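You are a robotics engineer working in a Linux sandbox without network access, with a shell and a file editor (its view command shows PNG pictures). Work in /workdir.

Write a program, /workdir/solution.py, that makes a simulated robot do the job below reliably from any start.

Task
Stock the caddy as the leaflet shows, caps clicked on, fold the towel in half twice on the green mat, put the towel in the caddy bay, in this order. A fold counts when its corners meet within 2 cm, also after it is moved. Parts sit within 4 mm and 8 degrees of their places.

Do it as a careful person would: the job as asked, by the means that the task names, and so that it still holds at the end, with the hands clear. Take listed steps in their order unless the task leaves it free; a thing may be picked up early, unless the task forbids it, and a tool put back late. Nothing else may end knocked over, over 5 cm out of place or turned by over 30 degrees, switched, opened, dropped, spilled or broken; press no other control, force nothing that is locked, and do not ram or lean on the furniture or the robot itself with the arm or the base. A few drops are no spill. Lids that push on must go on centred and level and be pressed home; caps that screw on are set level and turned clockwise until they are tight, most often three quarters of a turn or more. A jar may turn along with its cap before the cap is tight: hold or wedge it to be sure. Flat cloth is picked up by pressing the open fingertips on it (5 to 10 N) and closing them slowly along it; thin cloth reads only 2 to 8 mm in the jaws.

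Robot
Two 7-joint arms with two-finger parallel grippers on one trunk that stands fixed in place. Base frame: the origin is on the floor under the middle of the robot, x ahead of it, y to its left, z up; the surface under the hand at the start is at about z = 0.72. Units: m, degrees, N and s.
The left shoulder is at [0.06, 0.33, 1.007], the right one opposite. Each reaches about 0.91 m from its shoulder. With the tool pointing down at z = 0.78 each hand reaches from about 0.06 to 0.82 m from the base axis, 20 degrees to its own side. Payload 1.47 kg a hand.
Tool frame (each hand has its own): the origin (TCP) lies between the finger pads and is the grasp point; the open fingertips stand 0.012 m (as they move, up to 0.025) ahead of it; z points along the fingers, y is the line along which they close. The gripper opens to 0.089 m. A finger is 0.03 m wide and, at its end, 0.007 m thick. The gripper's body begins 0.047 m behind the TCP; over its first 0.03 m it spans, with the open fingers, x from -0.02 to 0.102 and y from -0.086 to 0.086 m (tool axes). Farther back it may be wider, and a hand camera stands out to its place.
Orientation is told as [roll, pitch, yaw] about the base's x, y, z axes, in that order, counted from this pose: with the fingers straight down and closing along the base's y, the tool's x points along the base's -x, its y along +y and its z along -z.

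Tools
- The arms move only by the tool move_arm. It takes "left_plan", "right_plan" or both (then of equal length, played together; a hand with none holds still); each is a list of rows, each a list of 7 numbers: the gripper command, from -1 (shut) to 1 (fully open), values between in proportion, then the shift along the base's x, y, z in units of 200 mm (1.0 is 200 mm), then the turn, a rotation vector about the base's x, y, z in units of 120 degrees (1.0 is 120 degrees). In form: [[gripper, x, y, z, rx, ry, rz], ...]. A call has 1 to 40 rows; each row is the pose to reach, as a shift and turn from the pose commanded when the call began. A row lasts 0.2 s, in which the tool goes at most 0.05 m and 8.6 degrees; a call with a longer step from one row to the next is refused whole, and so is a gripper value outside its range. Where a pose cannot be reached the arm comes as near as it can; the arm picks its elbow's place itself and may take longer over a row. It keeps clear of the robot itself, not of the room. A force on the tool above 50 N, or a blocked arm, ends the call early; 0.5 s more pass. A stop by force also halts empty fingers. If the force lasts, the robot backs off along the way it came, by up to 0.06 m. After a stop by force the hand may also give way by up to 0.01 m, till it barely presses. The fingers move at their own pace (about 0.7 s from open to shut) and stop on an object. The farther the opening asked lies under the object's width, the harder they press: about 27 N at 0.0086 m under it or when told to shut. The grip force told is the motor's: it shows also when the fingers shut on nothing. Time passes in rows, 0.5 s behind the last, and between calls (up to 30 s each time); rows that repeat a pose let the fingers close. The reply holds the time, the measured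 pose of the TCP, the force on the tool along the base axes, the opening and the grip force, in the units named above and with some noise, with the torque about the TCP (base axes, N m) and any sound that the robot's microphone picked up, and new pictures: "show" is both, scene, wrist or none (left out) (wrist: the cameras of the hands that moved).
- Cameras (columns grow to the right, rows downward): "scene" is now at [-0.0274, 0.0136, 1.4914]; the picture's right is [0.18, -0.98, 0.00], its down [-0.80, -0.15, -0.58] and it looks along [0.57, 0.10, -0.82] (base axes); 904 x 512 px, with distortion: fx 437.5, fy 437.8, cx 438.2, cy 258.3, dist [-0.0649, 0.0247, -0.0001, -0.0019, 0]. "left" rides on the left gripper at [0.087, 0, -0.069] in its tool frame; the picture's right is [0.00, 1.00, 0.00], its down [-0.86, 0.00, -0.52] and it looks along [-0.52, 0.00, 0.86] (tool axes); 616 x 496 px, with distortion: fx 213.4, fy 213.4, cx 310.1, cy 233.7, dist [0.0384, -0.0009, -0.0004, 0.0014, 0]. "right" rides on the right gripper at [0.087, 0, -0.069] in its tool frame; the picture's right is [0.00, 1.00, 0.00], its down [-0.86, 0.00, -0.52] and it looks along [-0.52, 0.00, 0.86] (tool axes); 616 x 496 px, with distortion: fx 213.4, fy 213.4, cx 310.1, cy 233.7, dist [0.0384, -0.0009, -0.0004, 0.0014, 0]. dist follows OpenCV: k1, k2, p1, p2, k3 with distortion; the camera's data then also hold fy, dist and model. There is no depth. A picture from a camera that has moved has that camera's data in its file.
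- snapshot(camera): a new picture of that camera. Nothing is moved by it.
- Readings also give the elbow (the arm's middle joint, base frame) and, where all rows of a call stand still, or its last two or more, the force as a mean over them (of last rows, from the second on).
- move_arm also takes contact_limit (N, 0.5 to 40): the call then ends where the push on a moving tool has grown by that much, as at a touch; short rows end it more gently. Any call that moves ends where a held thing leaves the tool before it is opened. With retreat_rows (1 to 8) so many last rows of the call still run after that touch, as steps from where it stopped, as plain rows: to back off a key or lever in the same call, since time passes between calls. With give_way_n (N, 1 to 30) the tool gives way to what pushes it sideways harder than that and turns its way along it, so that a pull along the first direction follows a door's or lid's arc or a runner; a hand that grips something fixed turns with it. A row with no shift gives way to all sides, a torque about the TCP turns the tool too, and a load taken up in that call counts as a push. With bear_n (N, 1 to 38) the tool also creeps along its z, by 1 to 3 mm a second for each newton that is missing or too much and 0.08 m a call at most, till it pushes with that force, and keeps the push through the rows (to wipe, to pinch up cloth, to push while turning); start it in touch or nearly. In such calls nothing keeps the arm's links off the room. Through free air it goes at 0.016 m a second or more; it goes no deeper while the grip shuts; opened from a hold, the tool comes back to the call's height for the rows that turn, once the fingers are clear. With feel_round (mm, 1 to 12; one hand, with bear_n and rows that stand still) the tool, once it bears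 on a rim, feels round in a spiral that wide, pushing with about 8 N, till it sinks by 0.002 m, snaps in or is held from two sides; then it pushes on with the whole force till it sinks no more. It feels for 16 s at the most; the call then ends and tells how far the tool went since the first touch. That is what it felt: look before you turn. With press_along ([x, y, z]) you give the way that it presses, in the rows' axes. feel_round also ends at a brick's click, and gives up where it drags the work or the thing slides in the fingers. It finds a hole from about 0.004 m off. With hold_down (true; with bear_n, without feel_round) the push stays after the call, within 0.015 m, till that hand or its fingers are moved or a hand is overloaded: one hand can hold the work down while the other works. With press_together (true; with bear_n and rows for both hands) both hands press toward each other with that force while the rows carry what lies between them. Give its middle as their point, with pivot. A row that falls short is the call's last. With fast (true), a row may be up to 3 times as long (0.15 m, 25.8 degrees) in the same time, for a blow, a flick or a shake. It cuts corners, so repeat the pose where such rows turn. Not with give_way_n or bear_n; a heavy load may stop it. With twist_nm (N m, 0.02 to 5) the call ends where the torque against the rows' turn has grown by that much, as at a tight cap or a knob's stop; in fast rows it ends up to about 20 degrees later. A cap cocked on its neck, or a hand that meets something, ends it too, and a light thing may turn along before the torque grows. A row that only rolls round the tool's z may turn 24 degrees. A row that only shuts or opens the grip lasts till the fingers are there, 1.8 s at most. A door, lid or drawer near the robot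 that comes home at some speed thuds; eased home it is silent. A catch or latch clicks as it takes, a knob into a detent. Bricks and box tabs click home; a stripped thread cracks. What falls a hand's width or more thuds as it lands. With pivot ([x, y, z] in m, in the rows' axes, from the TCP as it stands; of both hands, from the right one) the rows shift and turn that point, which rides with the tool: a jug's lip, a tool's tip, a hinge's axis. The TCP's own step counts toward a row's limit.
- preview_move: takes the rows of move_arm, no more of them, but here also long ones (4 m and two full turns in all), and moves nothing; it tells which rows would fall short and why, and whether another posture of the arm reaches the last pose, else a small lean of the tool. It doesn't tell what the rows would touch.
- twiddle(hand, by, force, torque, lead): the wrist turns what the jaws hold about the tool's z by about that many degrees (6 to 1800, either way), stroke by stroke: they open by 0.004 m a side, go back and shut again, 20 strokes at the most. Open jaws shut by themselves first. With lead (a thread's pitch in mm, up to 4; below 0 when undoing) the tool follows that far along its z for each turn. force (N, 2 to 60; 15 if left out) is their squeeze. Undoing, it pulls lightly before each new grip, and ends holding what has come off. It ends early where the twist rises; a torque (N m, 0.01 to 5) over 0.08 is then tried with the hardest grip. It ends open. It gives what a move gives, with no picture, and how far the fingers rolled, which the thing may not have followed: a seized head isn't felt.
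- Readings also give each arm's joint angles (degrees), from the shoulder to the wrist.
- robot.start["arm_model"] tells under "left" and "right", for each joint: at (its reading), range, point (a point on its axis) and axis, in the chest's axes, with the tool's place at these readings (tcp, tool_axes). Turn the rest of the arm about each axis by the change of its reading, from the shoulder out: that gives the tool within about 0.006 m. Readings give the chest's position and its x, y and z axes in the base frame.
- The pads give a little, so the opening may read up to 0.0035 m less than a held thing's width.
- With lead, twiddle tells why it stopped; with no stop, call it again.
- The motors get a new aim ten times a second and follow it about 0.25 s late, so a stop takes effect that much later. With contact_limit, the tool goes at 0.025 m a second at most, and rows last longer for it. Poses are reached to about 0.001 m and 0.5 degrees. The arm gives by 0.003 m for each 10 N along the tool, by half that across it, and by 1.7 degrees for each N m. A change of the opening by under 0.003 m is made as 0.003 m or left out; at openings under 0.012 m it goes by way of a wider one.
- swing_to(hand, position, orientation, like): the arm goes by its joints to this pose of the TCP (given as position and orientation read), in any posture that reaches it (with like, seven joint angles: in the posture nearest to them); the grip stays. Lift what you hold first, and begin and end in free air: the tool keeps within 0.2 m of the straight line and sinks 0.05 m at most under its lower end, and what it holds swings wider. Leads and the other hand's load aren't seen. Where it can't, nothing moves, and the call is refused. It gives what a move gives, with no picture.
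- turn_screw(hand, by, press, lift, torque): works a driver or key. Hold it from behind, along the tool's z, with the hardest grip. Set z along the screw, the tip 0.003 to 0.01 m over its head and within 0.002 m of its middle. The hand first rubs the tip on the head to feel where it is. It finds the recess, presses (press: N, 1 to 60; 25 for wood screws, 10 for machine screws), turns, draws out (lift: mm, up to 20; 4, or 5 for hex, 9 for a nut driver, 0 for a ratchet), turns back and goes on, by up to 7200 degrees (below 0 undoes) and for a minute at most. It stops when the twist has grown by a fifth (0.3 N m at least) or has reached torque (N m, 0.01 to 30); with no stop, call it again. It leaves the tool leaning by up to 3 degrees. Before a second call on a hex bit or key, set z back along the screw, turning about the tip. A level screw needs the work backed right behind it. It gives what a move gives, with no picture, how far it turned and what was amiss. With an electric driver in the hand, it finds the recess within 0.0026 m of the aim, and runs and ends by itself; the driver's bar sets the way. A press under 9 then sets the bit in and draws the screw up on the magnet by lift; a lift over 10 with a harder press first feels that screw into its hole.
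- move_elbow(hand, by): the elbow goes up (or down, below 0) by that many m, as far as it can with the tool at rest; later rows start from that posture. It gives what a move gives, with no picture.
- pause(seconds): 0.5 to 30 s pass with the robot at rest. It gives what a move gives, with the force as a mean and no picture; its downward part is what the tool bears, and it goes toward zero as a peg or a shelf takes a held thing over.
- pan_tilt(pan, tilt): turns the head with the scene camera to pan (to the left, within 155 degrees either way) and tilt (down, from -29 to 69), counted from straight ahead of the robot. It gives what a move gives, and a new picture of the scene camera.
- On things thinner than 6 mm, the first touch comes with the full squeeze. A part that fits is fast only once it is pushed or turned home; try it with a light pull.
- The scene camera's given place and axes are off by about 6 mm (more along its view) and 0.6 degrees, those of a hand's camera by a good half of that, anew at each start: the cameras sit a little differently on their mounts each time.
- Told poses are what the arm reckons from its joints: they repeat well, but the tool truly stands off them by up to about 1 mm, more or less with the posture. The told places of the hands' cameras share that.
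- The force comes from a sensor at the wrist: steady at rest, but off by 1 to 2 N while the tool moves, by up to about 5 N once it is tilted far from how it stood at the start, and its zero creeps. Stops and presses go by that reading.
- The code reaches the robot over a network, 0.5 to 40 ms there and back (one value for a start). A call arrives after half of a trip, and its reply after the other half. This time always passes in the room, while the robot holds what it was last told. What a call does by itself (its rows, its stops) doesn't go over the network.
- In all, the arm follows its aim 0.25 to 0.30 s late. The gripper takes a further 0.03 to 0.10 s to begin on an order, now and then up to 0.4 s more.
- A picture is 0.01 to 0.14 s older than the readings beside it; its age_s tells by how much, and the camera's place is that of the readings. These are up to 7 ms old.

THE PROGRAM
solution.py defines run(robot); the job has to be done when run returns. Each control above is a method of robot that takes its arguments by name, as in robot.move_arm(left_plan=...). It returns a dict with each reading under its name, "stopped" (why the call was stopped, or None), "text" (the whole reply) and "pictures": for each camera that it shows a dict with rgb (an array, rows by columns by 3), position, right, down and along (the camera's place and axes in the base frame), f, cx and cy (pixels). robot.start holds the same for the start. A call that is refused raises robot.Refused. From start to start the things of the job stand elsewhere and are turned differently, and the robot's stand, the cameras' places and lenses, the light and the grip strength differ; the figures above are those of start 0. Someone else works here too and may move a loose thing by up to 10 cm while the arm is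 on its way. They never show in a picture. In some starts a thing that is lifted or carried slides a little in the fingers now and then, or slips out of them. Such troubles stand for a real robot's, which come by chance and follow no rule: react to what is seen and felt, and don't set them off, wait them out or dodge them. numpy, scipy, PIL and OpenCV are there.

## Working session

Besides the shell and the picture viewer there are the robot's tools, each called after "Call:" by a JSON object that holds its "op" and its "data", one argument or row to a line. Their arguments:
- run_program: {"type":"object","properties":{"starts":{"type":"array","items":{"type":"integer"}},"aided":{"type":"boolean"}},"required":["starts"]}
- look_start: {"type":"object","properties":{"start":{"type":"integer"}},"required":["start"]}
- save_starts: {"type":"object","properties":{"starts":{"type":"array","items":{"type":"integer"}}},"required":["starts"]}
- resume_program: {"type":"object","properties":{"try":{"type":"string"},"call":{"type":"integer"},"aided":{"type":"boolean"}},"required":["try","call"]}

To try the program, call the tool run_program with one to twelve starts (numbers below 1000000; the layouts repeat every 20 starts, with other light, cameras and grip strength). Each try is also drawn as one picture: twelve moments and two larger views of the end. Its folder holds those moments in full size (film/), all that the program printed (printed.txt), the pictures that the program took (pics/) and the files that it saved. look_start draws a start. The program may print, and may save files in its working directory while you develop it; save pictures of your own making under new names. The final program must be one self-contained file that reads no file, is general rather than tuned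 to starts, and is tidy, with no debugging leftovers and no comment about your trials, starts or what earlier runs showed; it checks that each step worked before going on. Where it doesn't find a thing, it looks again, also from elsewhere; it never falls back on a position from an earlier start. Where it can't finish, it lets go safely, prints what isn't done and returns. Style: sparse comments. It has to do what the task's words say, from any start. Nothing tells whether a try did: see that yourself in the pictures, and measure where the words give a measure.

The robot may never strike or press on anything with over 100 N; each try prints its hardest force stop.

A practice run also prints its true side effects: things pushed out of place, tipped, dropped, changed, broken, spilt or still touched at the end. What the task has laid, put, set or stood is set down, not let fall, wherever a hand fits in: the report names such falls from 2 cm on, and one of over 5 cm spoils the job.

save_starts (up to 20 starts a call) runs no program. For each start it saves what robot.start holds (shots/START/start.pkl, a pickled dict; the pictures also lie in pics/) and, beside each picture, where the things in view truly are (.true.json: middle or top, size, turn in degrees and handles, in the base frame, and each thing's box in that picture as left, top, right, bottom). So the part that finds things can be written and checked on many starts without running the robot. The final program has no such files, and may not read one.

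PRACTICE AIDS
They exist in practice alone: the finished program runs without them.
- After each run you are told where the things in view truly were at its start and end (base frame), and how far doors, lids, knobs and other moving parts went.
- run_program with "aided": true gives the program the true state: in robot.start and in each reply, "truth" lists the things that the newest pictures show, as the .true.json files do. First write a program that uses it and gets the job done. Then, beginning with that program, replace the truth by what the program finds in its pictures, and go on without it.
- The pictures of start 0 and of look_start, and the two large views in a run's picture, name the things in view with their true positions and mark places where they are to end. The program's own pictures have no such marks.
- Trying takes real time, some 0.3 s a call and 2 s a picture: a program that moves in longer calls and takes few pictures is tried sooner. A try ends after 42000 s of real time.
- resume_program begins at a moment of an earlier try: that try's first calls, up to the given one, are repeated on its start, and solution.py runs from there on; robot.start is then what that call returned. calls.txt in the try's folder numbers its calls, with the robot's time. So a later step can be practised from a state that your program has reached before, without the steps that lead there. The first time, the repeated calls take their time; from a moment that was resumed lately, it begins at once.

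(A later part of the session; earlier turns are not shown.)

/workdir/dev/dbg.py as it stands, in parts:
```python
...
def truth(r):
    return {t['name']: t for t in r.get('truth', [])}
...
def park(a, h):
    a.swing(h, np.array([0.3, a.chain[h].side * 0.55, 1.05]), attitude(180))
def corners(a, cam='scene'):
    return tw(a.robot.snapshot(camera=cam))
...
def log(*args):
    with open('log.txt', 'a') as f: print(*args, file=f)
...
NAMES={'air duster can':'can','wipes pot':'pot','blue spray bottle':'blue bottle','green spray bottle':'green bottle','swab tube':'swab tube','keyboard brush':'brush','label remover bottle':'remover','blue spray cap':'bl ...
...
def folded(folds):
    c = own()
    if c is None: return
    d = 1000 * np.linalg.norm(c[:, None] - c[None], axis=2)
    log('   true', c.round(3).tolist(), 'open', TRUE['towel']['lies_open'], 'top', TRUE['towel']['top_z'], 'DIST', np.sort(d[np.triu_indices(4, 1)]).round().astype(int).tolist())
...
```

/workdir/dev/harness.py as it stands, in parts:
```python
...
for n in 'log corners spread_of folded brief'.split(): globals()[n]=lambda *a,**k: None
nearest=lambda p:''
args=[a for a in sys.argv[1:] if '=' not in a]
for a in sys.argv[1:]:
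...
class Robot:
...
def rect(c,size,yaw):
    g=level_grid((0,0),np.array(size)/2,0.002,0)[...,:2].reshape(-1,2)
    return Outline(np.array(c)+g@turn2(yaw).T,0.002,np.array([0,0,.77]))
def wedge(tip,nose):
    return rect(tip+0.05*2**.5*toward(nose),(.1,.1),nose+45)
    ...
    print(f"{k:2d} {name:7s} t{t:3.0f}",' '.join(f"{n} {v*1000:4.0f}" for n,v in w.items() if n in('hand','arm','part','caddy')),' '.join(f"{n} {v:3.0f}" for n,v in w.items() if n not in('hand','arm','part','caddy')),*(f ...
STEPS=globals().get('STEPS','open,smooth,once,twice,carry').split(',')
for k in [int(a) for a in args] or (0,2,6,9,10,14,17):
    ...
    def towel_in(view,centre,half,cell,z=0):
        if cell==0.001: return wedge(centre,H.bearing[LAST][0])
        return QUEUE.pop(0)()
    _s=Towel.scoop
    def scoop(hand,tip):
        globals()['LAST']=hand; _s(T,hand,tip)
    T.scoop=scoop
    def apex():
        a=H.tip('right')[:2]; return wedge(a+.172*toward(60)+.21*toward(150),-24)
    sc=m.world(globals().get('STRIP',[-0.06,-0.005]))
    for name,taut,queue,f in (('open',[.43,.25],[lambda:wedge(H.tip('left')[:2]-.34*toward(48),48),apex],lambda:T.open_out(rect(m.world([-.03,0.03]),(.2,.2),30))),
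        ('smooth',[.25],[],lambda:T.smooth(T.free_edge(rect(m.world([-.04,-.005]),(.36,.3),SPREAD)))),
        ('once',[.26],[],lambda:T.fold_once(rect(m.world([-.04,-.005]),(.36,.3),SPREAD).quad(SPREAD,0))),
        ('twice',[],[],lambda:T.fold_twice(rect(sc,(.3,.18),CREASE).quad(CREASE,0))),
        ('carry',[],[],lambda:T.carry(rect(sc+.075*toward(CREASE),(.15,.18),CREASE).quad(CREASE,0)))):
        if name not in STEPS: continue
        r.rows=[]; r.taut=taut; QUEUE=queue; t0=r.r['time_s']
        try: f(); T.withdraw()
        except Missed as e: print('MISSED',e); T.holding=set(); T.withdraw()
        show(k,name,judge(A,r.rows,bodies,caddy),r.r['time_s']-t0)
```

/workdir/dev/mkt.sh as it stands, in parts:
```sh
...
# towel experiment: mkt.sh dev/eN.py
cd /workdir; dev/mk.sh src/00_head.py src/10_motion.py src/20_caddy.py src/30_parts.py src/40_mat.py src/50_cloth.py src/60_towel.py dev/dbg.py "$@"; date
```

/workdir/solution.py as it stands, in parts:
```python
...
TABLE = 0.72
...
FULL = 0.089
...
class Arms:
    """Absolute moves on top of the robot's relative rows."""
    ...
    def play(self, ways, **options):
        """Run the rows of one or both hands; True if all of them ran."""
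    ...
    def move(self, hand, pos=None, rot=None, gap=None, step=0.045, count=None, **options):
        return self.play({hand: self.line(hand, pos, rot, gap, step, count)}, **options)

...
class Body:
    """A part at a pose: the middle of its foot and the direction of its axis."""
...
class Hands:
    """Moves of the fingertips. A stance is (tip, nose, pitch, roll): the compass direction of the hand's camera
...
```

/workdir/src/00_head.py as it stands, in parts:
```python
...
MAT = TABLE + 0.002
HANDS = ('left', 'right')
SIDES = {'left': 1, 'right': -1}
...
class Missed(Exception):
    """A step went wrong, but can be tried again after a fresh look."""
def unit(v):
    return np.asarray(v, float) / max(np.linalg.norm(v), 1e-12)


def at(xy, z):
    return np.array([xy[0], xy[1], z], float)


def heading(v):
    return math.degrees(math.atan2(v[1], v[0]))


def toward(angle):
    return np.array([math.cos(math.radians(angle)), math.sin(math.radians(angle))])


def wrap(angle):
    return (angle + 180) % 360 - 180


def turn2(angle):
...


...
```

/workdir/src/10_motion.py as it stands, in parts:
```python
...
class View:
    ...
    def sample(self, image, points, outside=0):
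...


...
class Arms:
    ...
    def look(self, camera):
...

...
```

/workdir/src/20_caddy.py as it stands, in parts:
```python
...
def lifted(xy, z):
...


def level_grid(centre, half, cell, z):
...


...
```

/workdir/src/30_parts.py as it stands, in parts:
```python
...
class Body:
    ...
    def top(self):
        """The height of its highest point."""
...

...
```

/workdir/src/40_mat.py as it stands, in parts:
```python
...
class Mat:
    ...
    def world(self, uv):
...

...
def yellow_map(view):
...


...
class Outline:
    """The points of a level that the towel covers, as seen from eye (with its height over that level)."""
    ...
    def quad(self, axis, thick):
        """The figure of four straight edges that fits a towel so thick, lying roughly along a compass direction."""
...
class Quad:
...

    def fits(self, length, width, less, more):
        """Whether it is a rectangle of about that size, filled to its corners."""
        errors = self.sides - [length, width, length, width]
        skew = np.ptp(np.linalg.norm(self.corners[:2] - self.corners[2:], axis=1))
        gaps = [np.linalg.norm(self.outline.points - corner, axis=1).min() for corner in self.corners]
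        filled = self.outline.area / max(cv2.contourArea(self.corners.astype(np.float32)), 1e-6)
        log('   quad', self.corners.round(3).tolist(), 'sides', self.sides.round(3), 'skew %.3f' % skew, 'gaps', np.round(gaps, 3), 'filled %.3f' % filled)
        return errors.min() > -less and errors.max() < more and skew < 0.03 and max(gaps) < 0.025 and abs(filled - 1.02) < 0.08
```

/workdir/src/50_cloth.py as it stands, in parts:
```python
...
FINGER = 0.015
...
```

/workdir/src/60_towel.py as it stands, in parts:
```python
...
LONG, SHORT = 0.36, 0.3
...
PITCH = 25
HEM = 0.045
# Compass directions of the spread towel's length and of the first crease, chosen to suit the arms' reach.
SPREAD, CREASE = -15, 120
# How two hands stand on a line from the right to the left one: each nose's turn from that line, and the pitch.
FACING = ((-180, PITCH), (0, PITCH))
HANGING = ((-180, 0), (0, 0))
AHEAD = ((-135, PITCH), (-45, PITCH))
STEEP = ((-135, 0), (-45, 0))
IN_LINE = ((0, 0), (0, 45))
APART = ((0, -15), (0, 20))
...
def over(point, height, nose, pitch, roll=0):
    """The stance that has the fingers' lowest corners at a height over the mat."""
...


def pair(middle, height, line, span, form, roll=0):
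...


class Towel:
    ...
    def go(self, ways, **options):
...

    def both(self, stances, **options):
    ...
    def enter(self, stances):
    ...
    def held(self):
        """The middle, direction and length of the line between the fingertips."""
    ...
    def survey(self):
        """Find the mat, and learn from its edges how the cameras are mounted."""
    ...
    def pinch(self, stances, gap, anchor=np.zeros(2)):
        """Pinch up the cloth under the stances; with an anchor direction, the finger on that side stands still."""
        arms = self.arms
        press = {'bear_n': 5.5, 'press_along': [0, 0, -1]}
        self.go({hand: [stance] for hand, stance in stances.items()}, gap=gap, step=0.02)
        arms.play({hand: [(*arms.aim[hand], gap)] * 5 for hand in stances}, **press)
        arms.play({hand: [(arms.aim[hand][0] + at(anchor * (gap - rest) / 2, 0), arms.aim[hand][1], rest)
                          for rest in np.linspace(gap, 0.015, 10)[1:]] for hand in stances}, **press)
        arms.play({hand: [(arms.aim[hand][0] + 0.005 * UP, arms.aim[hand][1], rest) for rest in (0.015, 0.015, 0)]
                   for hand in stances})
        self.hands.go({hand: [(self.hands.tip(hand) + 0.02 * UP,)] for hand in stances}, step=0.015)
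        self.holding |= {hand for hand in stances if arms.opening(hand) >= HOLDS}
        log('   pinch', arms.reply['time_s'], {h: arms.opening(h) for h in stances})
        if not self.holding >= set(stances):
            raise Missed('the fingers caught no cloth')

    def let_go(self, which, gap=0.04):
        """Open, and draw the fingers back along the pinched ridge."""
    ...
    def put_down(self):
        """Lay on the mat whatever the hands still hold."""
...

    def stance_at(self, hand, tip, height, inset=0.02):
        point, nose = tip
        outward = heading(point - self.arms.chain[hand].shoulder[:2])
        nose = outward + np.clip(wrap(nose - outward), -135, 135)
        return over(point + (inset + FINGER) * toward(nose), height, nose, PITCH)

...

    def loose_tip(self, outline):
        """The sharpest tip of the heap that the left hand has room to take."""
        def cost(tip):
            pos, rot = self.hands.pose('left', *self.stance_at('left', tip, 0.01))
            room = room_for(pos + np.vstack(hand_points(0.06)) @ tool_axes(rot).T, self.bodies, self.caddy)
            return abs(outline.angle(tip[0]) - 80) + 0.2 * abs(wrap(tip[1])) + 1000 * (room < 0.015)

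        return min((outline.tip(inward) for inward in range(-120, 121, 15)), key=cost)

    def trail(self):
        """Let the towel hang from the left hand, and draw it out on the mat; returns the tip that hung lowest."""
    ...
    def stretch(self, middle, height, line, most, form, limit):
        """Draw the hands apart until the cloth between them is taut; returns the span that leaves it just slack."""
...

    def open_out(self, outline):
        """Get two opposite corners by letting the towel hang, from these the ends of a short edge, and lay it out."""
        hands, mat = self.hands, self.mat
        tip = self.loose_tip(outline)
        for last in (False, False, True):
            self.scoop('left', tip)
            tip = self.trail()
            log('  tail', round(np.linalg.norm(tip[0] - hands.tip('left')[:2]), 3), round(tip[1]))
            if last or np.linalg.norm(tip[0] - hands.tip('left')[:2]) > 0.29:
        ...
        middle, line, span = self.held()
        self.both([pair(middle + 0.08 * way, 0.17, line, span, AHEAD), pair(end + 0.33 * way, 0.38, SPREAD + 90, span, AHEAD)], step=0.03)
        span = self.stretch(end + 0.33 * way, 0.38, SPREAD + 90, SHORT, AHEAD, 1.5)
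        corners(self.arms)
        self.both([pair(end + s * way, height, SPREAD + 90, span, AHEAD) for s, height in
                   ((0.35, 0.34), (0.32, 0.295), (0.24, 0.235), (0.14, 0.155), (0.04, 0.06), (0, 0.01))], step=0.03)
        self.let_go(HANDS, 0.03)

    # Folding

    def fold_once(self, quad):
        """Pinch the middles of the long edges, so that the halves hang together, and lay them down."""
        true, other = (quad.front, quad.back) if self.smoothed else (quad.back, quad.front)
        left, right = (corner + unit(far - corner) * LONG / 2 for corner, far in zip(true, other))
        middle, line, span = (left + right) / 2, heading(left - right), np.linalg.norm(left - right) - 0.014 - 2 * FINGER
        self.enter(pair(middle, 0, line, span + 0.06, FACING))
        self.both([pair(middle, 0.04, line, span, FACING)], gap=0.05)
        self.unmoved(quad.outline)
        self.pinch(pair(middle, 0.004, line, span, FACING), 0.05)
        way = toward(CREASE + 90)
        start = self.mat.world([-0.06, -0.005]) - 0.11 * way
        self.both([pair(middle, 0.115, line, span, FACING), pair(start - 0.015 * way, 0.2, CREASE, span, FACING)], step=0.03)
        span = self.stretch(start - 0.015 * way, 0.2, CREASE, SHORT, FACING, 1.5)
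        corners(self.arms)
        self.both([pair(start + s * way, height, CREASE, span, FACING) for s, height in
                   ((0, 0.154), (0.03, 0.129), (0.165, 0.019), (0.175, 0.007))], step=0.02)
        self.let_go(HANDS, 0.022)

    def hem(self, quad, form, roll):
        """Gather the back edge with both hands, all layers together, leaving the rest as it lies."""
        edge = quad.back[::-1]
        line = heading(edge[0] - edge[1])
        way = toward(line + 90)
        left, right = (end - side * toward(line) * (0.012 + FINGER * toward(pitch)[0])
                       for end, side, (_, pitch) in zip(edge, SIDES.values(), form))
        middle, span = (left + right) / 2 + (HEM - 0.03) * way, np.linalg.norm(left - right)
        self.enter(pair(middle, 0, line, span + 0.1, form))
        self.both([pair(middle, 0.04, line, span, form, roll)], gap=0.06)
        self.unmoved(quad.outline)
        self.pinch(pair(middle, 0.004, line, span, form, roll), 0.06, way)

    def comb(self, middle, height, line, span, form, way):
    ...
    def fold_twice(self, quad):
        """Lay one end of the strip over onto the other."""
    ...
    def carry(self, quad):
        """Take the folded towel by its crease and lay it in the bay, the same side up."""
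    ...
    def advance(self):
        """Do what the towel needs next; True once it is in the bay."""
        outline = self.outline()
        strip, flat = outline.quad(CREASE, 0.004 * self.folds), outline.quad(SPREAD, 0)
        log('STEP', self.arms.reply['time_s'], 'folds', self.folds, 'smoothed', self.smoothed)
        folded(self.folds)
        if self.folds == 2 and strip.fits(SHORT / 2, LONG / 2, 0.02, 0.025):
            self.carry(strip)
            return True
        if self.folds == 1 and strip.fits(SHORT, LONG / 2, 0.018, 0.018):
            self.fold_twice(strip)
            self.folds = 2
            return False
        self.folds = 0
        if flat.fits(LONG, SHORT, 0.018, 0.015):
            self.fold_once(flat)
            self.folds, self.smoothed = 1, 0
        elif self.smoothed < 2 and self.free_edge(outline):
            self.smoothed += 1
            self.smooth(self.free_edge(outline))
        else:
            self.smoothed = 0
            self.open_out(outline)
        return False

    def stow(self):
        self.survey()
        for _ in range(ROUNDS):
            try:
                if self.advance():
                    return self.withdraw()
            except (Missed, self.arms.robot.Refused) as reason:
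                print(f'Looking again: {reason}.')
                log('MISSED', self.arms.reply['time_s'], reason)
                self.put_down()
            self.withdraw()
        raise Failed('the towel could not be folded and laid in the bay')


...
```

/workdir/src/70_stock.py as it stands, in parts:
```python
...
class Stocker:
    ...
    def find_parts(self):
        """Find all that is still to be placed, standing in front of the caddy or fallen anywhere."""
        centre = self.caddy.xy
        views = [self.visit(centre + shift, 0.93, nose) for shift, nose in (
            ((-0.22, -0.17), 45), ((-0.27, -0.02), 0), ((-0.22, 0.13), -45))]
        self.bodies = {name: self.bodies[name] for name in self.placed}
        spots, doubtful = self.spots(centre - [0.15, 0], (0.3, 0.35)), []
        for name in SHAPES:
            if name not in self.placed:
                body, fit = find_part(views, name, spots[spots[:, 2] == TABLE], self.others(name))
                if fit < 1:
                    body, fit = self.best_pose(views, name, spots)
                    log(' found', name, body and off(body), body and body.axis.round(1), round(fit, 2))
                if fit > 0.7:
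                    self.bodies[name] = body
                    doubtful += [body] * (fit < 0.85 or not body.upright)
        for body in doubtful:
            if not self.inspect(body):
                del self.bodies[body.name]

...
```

```bash
cd /workdir; cp src/60_towel.py old/60_towel_v2.py; python3 - <<'E'
s=open('src/60_towel.py').read()
a=s.index("    def stance_at(");b=s.index("    def loose_tip(")
s=s[:a]+'''    def stance_at(self, hand, tip, height, inset=0.02, skew=0):
        point, inward = tip
        outward = heading(point - self.arms.chain[hand].shoulder[:2])
        nose = outward + np.clip(wrap(inward + skew - outward), -135, 135)
        return over(point + inset * toward(inward + skew / 3) + FINGER * toward(nose), height, nose, PITCH)

    def scoop(self, hand, tip, skew=0):
        """Pinch a tip of the towel, (point, direction of the cloth), after a close look."""
        if hand in self.hands.parked:
            self.enter({hand: self.stance_at(hand, tip, 0)})
        self.go({hand: [self.stance_at(hand, tip, 0.12, 0, skew)]}, gap=0.06)
        for inset in (0.02, 0.025, 0.03):
            self.go({hand: [self.stance_at(hand, tip, 0.05, 0, skew)]}, gap=0.06)
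            seen = towel_in(self.arms.look(hand), tip[0], 0.045, 0.001).tip(tip[1] + skew)
            log('  scoop', hand, seen[0].round(3), round(seen[1]), 'from', tip[0].round(3), round(tip[1]), nearest(seen[0]))
            if np.linalg.norm(seen[0] - tip[0]) > 0.04:
                raise Missed('the towel is not where it was')
            self.go({hand: [self.stance_at(hand, seen, 0.04, inset, skew)]})
            if self.pinch({hand: self.stance_at(hand, seen, 0.004, inset, skew)}, 0.06):
                return
        raise Missed('the fingers caught no cloth')

'''+s[b:]
s=s.replace('''        if not self.holding >= set(stances):
            raise Missed('the fingers caught no cloth')
''','''        return self.holding >= set(stances)
''')
a=s.index("    def open_out(");b=s.index("    # Folding")
s=s[:a]+'''    def opposite_corners(self, outline):
        """Take two opposite corners: the tip that hangs lowest is a corner, and from that one the opposite corner."""
        tip = self.loose_tip(outline)
        for turn in range(4):
            self.scoop('left', tip)
            tip = self.trail()
            log('  tail', round(np.linalg.norm(tip[0] - self.hands.tip('left')[:2]), 3), round(tip[1]))
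            if turn and np.linalg.norm(tip[0] - self.hands.tip('left')[:2]) > 0.32:
                return self.scoop('right', tip)
            self.put_down()
            self.go({'left': [(at(self.hands.tip('left'), MAT + 0.18),)]})
            tip = self.outline().tip(48)
        raise Missed('no corner of the towel came free')

    def short_edge(self):
        """Lay the towel down folded along its diagonal, and move the nearer hand to the free corner that lies on top."""
        end, way = self.mat.world([0.04, 0.035]), toward(DIAGONAL - 90)
        middle, line, span = self.held()
        self.both([pair(middle, 0.17, line, span, HANGING), pair(end - 0.26 * way, 0.28, DIAGONAL, span, HANGING)])
        span = self.stretch(end - 0.26 * way, 0.28, DIAGONAL, 0.46, HANGING, 3)
        self.both([pair(end - s * way, height, DIAGONAL, span, HANGING) for s, height in
                   ((0.28, 0.24), (0.24, 0.2), (0.14, 0.15), (0.06, 0.09), (0, 0.018))], step=0.03)
        view = self.arms.look('scene')
        outline = towel_in(view, end - 0.17 * way, 0.13, 0.002)
        tips = {hand: outline.tip(DIAGONAL - 90 + 25 * side) for hand, side in SIDES.items()}
        middle = (tips['left'][0] + tips['right'][0]) / 2 + 0.05 * way
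        seams = {hand: seam(view, middle, heading(self.hands.tip(hand)[:2] - tips[hand][0])) for hand in HANDS}
        hand = 'right' if seams['right'] > max(seams['left'], 0.015) else 'left'
        log('  seams', {h: round(1000 * float(v)) for h, v in seams.items()}, hand, [nearest(t[0]) for t in tips.values()])
        self.let_go([hand])
        self.scoop(hand, tips[hand], -30 * SIDES[hand])

    def lay_out(self):
        """Let the towel hang from the ends of a short edge, and lay it out toward the robot."""
        end, way = self.mat.world([-0.165, 0.045]), toward(SPREAD)
        middle, line, span = self.held()
        span = min(span, 0.24)
        self.both([pair(middle + 0.06 * way, 0.17, line, span, AHEAD), pair(end + 0.31 * way, 0.38, SPREAD + 90, span, AHEAD)], step=0.03)
        span = self.stretch(end + 0.31 * way, 0.38, SPREAD + 90, 0.35, AHEAD, 1.5)
        corners(self.arms)
        self.both([pair(end + s * way, height, SPREAD + 90, span, AHEAD) for s, height in
                   ((0.34, 0.34), (0.32, 0.295), (0.24, 0.235), (0.14, 0.155), (0.04, 0.06), (0, 0.01))], step=0.03)
        self.finish_lay(end, span)

    def finish_lay(self, end, span):
        self.let_go(HANDS, 0.03)

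    def free_edge(self, outline):
        """The two corners next to the robot if they are the ends of a short edge that lies open, else None."""
        tips = {hand: outline.tip(SPREAD - 45 * side) for hand, side in SIDES.items()}
        length = np.linalg.norm(tips['left'][0] - tips['right'][0])
        log('   edge', round(length, 3), [round(outline.angle(t[0])) for t in tips.values()], 'area %.2f' % (outline.area / LONG / SHORT))
        square = all(abs(outline.angle(point) - 95) < 35 for point, _ in tips.values())
        return tips if square and -0.05 < length - SHORT < 0.015 and outline.area > 0.6 * LONG * SHORT else None

'''+s[b:]
s=s.replace("SPREAD, CREASE = -15, 120","DIAGONAL, SPREAD, CREASE = 105, -15, 120").replace("# Compass directions of the spread towel's length and of the first crease,","# Compass directions of the towel's diagonal, of its length when spread and of the first crease,")
s=s.replace("STEEP = ((-135, 0), (-45, 0))\n","")
s=s.replace("""        true, other = (quad.front, quad.back) if self.smoothed else (quad.back, quad.front)
        left, right = (corner + unit(far - corner) * LONG / 2 for corner, far in zip(true, other))
""","""        left, right = (corner + unit(near - corner) * LONG / 2 for corner, near in zip(quad.front, quad.back))
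""")
s=s.replace("""        self.pinch(pair(middle, 0.004, line, span, FACING), 0.05)
""","""        if not self.pinch(pair(middle, 0.004, line, span, FACING), 0.05):
            raise Missed('the fingers caught no cloth')
""")
s=s.replace("""        self.pinch(pair(middle, 0.004, line, span, form, roll), 0.06, way)
""","""        if not self.pinch(pair(middle, 0.004, line, span, form, roll), 0.06, way):
            raise Missed('the fingers caught no cloth')
""")
a=s.index("        if self.folds == 2 and strip");b=s.index("    def stow(")
s=s[:a]+'''        if self.folds == 2 and strip.fits((0.135, 0.17), (0.16, 0.205)):
            self.carry(strip)
            return True
        if self.folds == 1 and strip.fits((0.265, 0.32), (0.16, 0.2)):
            self.fold_twice(strip)
            self.folds = 2
            return False
        self.folds = 0
        if flat.fits((0.328, 0.38), (0.25, 0.315)) and flat.sides[3] > 0.285:
            self.fold_once(flat)
            self.folds, self.smoothed = 1, 0
            return False
        tips = self.smoothed < 1 and self.free_edge(outline)
        if tips:
            self.smoothed += 1
            for hand in HANDS[::-1]:
                self.scoop(hand, tips[hand])
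        else:
            self.smoothed = 0
            self.opposite_corners(outline)
            self.short_edge()
        self.lay_out()
        return False

'''+s[b:]
open('src/60_towel.py','w').write(s)
m=open('src/40_mat.py').read()
a=m.index("    def fits(")
m=m[:a]+'''    def fits(self, lengths, widths):
        """Whether it is a rectangle with its sides in these ranges, filled to its corners."""
        skew = np.ptp(np.linalg.norm(self.corners[:2] - self.corners[2:], axis=1))
        gaps = [np.linalg.norm(self.outline.points - corner, axis=1).min() for corner in self.corners]
        filled = self.outline.area / max(cv2.contourArea(self.corners.astype(np.float32)), 1e-6)
        log('   quad', self.corners.round(3).tolist(), 'sides', self.sides.round(3), 'skew %.3f' % skew, 'gaps', np.round(gaps, 3), 'filled %.3f' % filled)
        return (all(low < side < high for side, (low, high) in zip(self.sides, (lengths, widths) * 2))
                and skew < 0.035 and max(gaps) < 0.025 and abs(filled - 1.02) < 0.08)


def seam(view, centre, direction):
    """How plainly an edge that lies on more cloth runs in about a compass direction near a point."""
    grey, yellow, best = np.log(view.rgb[..., :2].astype(np.float32).mean(2) + 6), yellow_map(view), 0.0
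    for angle in direction + np.arange(-18, 19, 2):
        grid = lifted(centre + level_grid((0, 0), 0.11, 0.0015, 0)[..., :2] @ turn2(angle).T, MAT + 0.003)
        inside = ndimage.minimum_filter(view.sample(yellow, grid) > 0.5, (41, 11), mode='constant')
        shade = ndimage.uniform_filter1d(view.sample(grey, grid), 41, axis=0)
        best = max(best, (np.minimum(np.roll(shade, 2, 1), np.roll(shade, -2, 1)) - shade)[inside].max(initial=0))
    return best
'''
open('src/40_mat.py','w').write(m)
h=open('dev/harness.py').read()
h=h.replace("""    def scoop(hand,tip):
        globals()['LAST']=hand; _s(T,hand,tip)""","""    def scoop(hand,tip,skew=0):
        globals()['LAST']=tip[1]; _s(T,hand,tip,skew)""").replace("wedge(centre,H.bearing[LAST][0])","wedge(centre,LAST)")
a=h.index("    def apex():");b=h.index("        ('once'")
h=h[:a]+'''    def apex():
        c=(H.tip('right')[:2]+H.tip('left')[:2])/2+.21*toward(DIAGONAL+90)
        return Outline(np.vstack([wedge(c+s*.04*toward(DIAGONAL),DIAGONAL-90-5*s).points for s in (-1,1)]),.002,np.array([0,0,.77]))
    tail=lambda:wedge(m.world([.11,.167])-.36*toward(48),48)
    def whole(hand):
        sc=[0.05*(hand=='left'),0.05*(hand=='right')]
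        globals()['seam']=lambda *a: sc.pop(0)
        T.opposite_corners(rect(m.world([-.03,0.03]),(.2,.2),30)); T.short_edge(); T.lay_out()
    FLAT=m.world([-.165,.045])+.15*toward(SPREAD)
    def smooth():
        tips=T.free_edge(rect(FLAT,(.36,.3),SPREAD))
        for hand in HANDS[::-1]: T.scoop(hand,tips[hand])
        T.lay_out()
    sc=m.world(globals().get('STRIP',[-0.06,-0.005]))
    for name,taut,queue,f in (('open',[.43,.25],[tail]*3+[apex],lambda:whole('right')),('openl',[.43,.25],[tail]*3+[apex],lambda:whole('left')),
        ('smooth',[.25],[],smooth),
'''+h[b:]
h=h.replace("rect(m.world([-.04,-.005]),(.36,.3),SPREAD).quad","rect(FLAT,(.36,.3),SPREAD).quad").replace("'open,smooth,once","'open,openl,smooth,once").replace("nearest=lambda p:''","nearest=lambda p:''\nimport time")
open('dev/harness.py','w').write(h)
E
cd dev; time python3 harness.py "STEPS='open,openl,smooth,once'" 0 6 9 10 17
```

```text
 0 open    t111 hand   64 arm  196 part  173 caddy    8 j7 146 j4  52 ik   0 j6  65 tiltl  29 tiltr  41 caddy@r[10,-18,3]
 0 openl   t110 hand   64 arm  212 part  162 caddy   24 j7 146 j4  52 ik   0 j6  65 tiltl  29 tiltr  41 caddy@r[10,-17,2]
 0 smooth  t 46 hand  133 arm  237 part  286 caddy  148 j7 134 j4  54 ik   0 j6  47 tiltl  29 tiltr  41
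 0 once    t 32 hand  125 arm  364 part  169 caddy   27 j7 142 j4  46 ik   0 j6  58 tiltl  25 tiltr  49 caddy@r[-4,-16,3]
 6 open    t111 hand   65 arm  253 part  206 caddy   19 j7 128 j4  43 ik   1 j6  72 tiltl  41 tiltr  36 caddy@r[10,-18,3] ik@l[-16, 7, 8]
 6 openl   t110 hand   65 arm  231 part  180 caddy   36 j7 128 j4  43 ik   1 j6  72 tiltl  41 tiltr  36 ik@l[-16, 7, 8]
 6 smooth  t 46 hand  133 arm  325 part  296 caddy  154 j7 118 j4  56 ik   0 j6  40 tiltl  41 tiltr  36
 6 once    t 32 hand  123 arm  362 part  186 caddy   40 j7 124 j4  53 ik   0 j6  55 tiltl  25 tiltr  41
 9 open    t110 hand   64 arm  225 part   51 caddy   46 j7 138 j4  53 ik   0 j6  64 tiltl  27 tiltr  31
 9 openl   t110 hand   64 arm  251 part   57 caddy   62 j7 138 j4  53 ik   1 j6  64 tiltl  27 tiltr  31 ik@l[-13, -6, 6]
 9 smooth  t 46 hand  133 arm  289 part  159 caddy  170 j7 133 j4  55 ik   0 j6  43 tiltl  27 tiltr  31
 9 once    t 31 hand  121 arm  361 part   35 caddy   53 j7 138 j4  55 ik   0 j6  50 tiltl  25 tiltr  38
10 open    t111 hand   68 arm  204 part  168 caddy   17 j7 140 j4  49 ik   0 j6  65 tiltl  42 tiltr  51 caddy@r[10,-18,3]
10 openl   t111 hand   68 arm  235 part  169 caddy   20 j7 140 j4  47 ik   1 j6  65 tiltl  42 tiltr  51 caddy@r[10,-17,2] ik@l[-13, -5, 7]
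10 smooth  t 46 hand  133 arm  322 part  292 caddy  163 j7 123 j4  52 ik   0 j6  40 tiltl  42 tiltr  51
10 once    t 32 hand  132 arm  371 part  180 caddy   44 j7 132 j4  25 ik   0 j6  53 tiltl  25 tiltr  59
17 open    t110 hand   64 arm  270 part  222 caddy   25 j7 126 j4  51 ik  11 j6  71 tiltl  27 tiltr  25 caddy@r[10,-18,3] ik@r[-11, -8, 4]
17 openl   t110 hand   64 arm  245 part  201 caddy   41 j7 126 j4  51 ik  11 j6  71 tiltl  27 tiltr  25 ik@r[-11, -8, 4]
17 smooth  t 46 hand  133 arm  325 part  303 caddy  161 j7 127 j4  56 ik   0 j6  40 tiltl  27 tiltr  25
17 once    t 32 hand  120 arm  359 part  187 caddy   41 j7 128 j4  57 ik   0 j6  41 tiltl  25 tiltr  27
real	0m19.271s
user	0m19.352s
sys	0m0.075s
```

```bash
cd /workdir; sed -i 's/end, way = self.mat.world(\[0.04, 0.035\])/end, way = self.mat.world([0.04, 0.04])/' src/60_towel.py; sed -i 's/doubtful += \[body\] \* (fit < 0.85 or not body.upright)/doubtful += [body] if fit < 0.85 or not body.upright else []/' src/70_stock.py
cat > dev/common.py <<'E'

import traceback, os
_advance = Towel.advance
STATES = []
def _adv(self):
    STATES.append(dict(t=self.arms.reply['time_s'], mat=[*self.mat.xy, self.mat.yaw, *(2 * self.mat.half)], caddy=[*self.caddy.xy, self.caddy.yaw],
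                       fix={k: v.tolist() for k, v in self.arms.fix.items()}, folds=self.folds, smoothed=self.smoothed))
    pickle.dump(STATES, open('states.pkl', 'wb'))
    return _advance(self)
Towel.advance = _adv
def coin(n=2): return os.urandom(1)[0] % n
def towel_only(robot):
    a = Arms(robot); H = Hands(a)
    H.park('left')
    S = Stocker(a, H)
    S.survey()
    T = truth(robot.start); bodies = []
    for n, t in T.items():
        if n in NAMES: bodies.append(Body(NAMES[n], at(t['centre'], TABLE)))
    log('STOCKED', a.reply['time_s'])
    a.move('right', at(a.aim['right'][0], 1.0), gap=FULL)
    H.park('right')
    try:
        Towel(a, H, S.caddy, bodies).stow()
    except Failed as e:
        log('FAILED', e)
    except Exception:
        log(traceback.format_exc()); print('CRASH in towel')
    a.look('scene'); log('END', a.reply['time_s']); folded(2)
E
cat > dev/e31.py <<'E'
ROUNDS = 5
IRON = coin()
def finish_lay(self, end, span):
    arms = self.arms
    log('  IRON', IRON)
    if not IRON: return self.let_go(HANDS, 0.03)
    STEEP = ((-135, 0), (-45, 0))
    self.both([pair(end, 0.008, SPREAD + 90, span, STEEP)])
    self.holding = set()
    press = {'bear_n': 4, 'press_along': [0, 0, -1]}
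    arms.play({hand: [(*arms.aim[hand], 0)] * 4 for hand in HANDS}, **press)
    arms.play({hand: [(*arms.aim[hand], g) for g in np.linspace(0.012, 0.06, 8)] for hand in HANDS}, **press)
    self.both([pair(end, 0.06, SPREAD + 90, span, STEEP)], step=0.02)
Towel.finish_lay = finish_lay
run = towel_only
E
cat dev/mks.sh; cat > dev/mks.sh <<'E'
#!/bin/bash
cd /workdir; cat src/[0-8]*.py dev/dbg.py dev/common.py "$@" > solution.py; python3 -c "import ast;ast.parse(open('solution.py').read())"; python3 -m pyflakes solution.py 2>/dev/null | grep undefined; wc -l solution.py
E
dev/mks.sh dev/e31.py; python3 -c "
import solution; print(solution.run)"
```

```text
#!/bin/bash
# experiment with all sources: mks.sh dev/eN.py
cd /workdir; dev/mk.sh src/[0-8]*.py dev/dbg.py "$@"; python3 -m pyflakes solution.py 2>/dev/null | head; date
1863 solution.py
<function towel_only at 0x7f043d9cd6c0>
```

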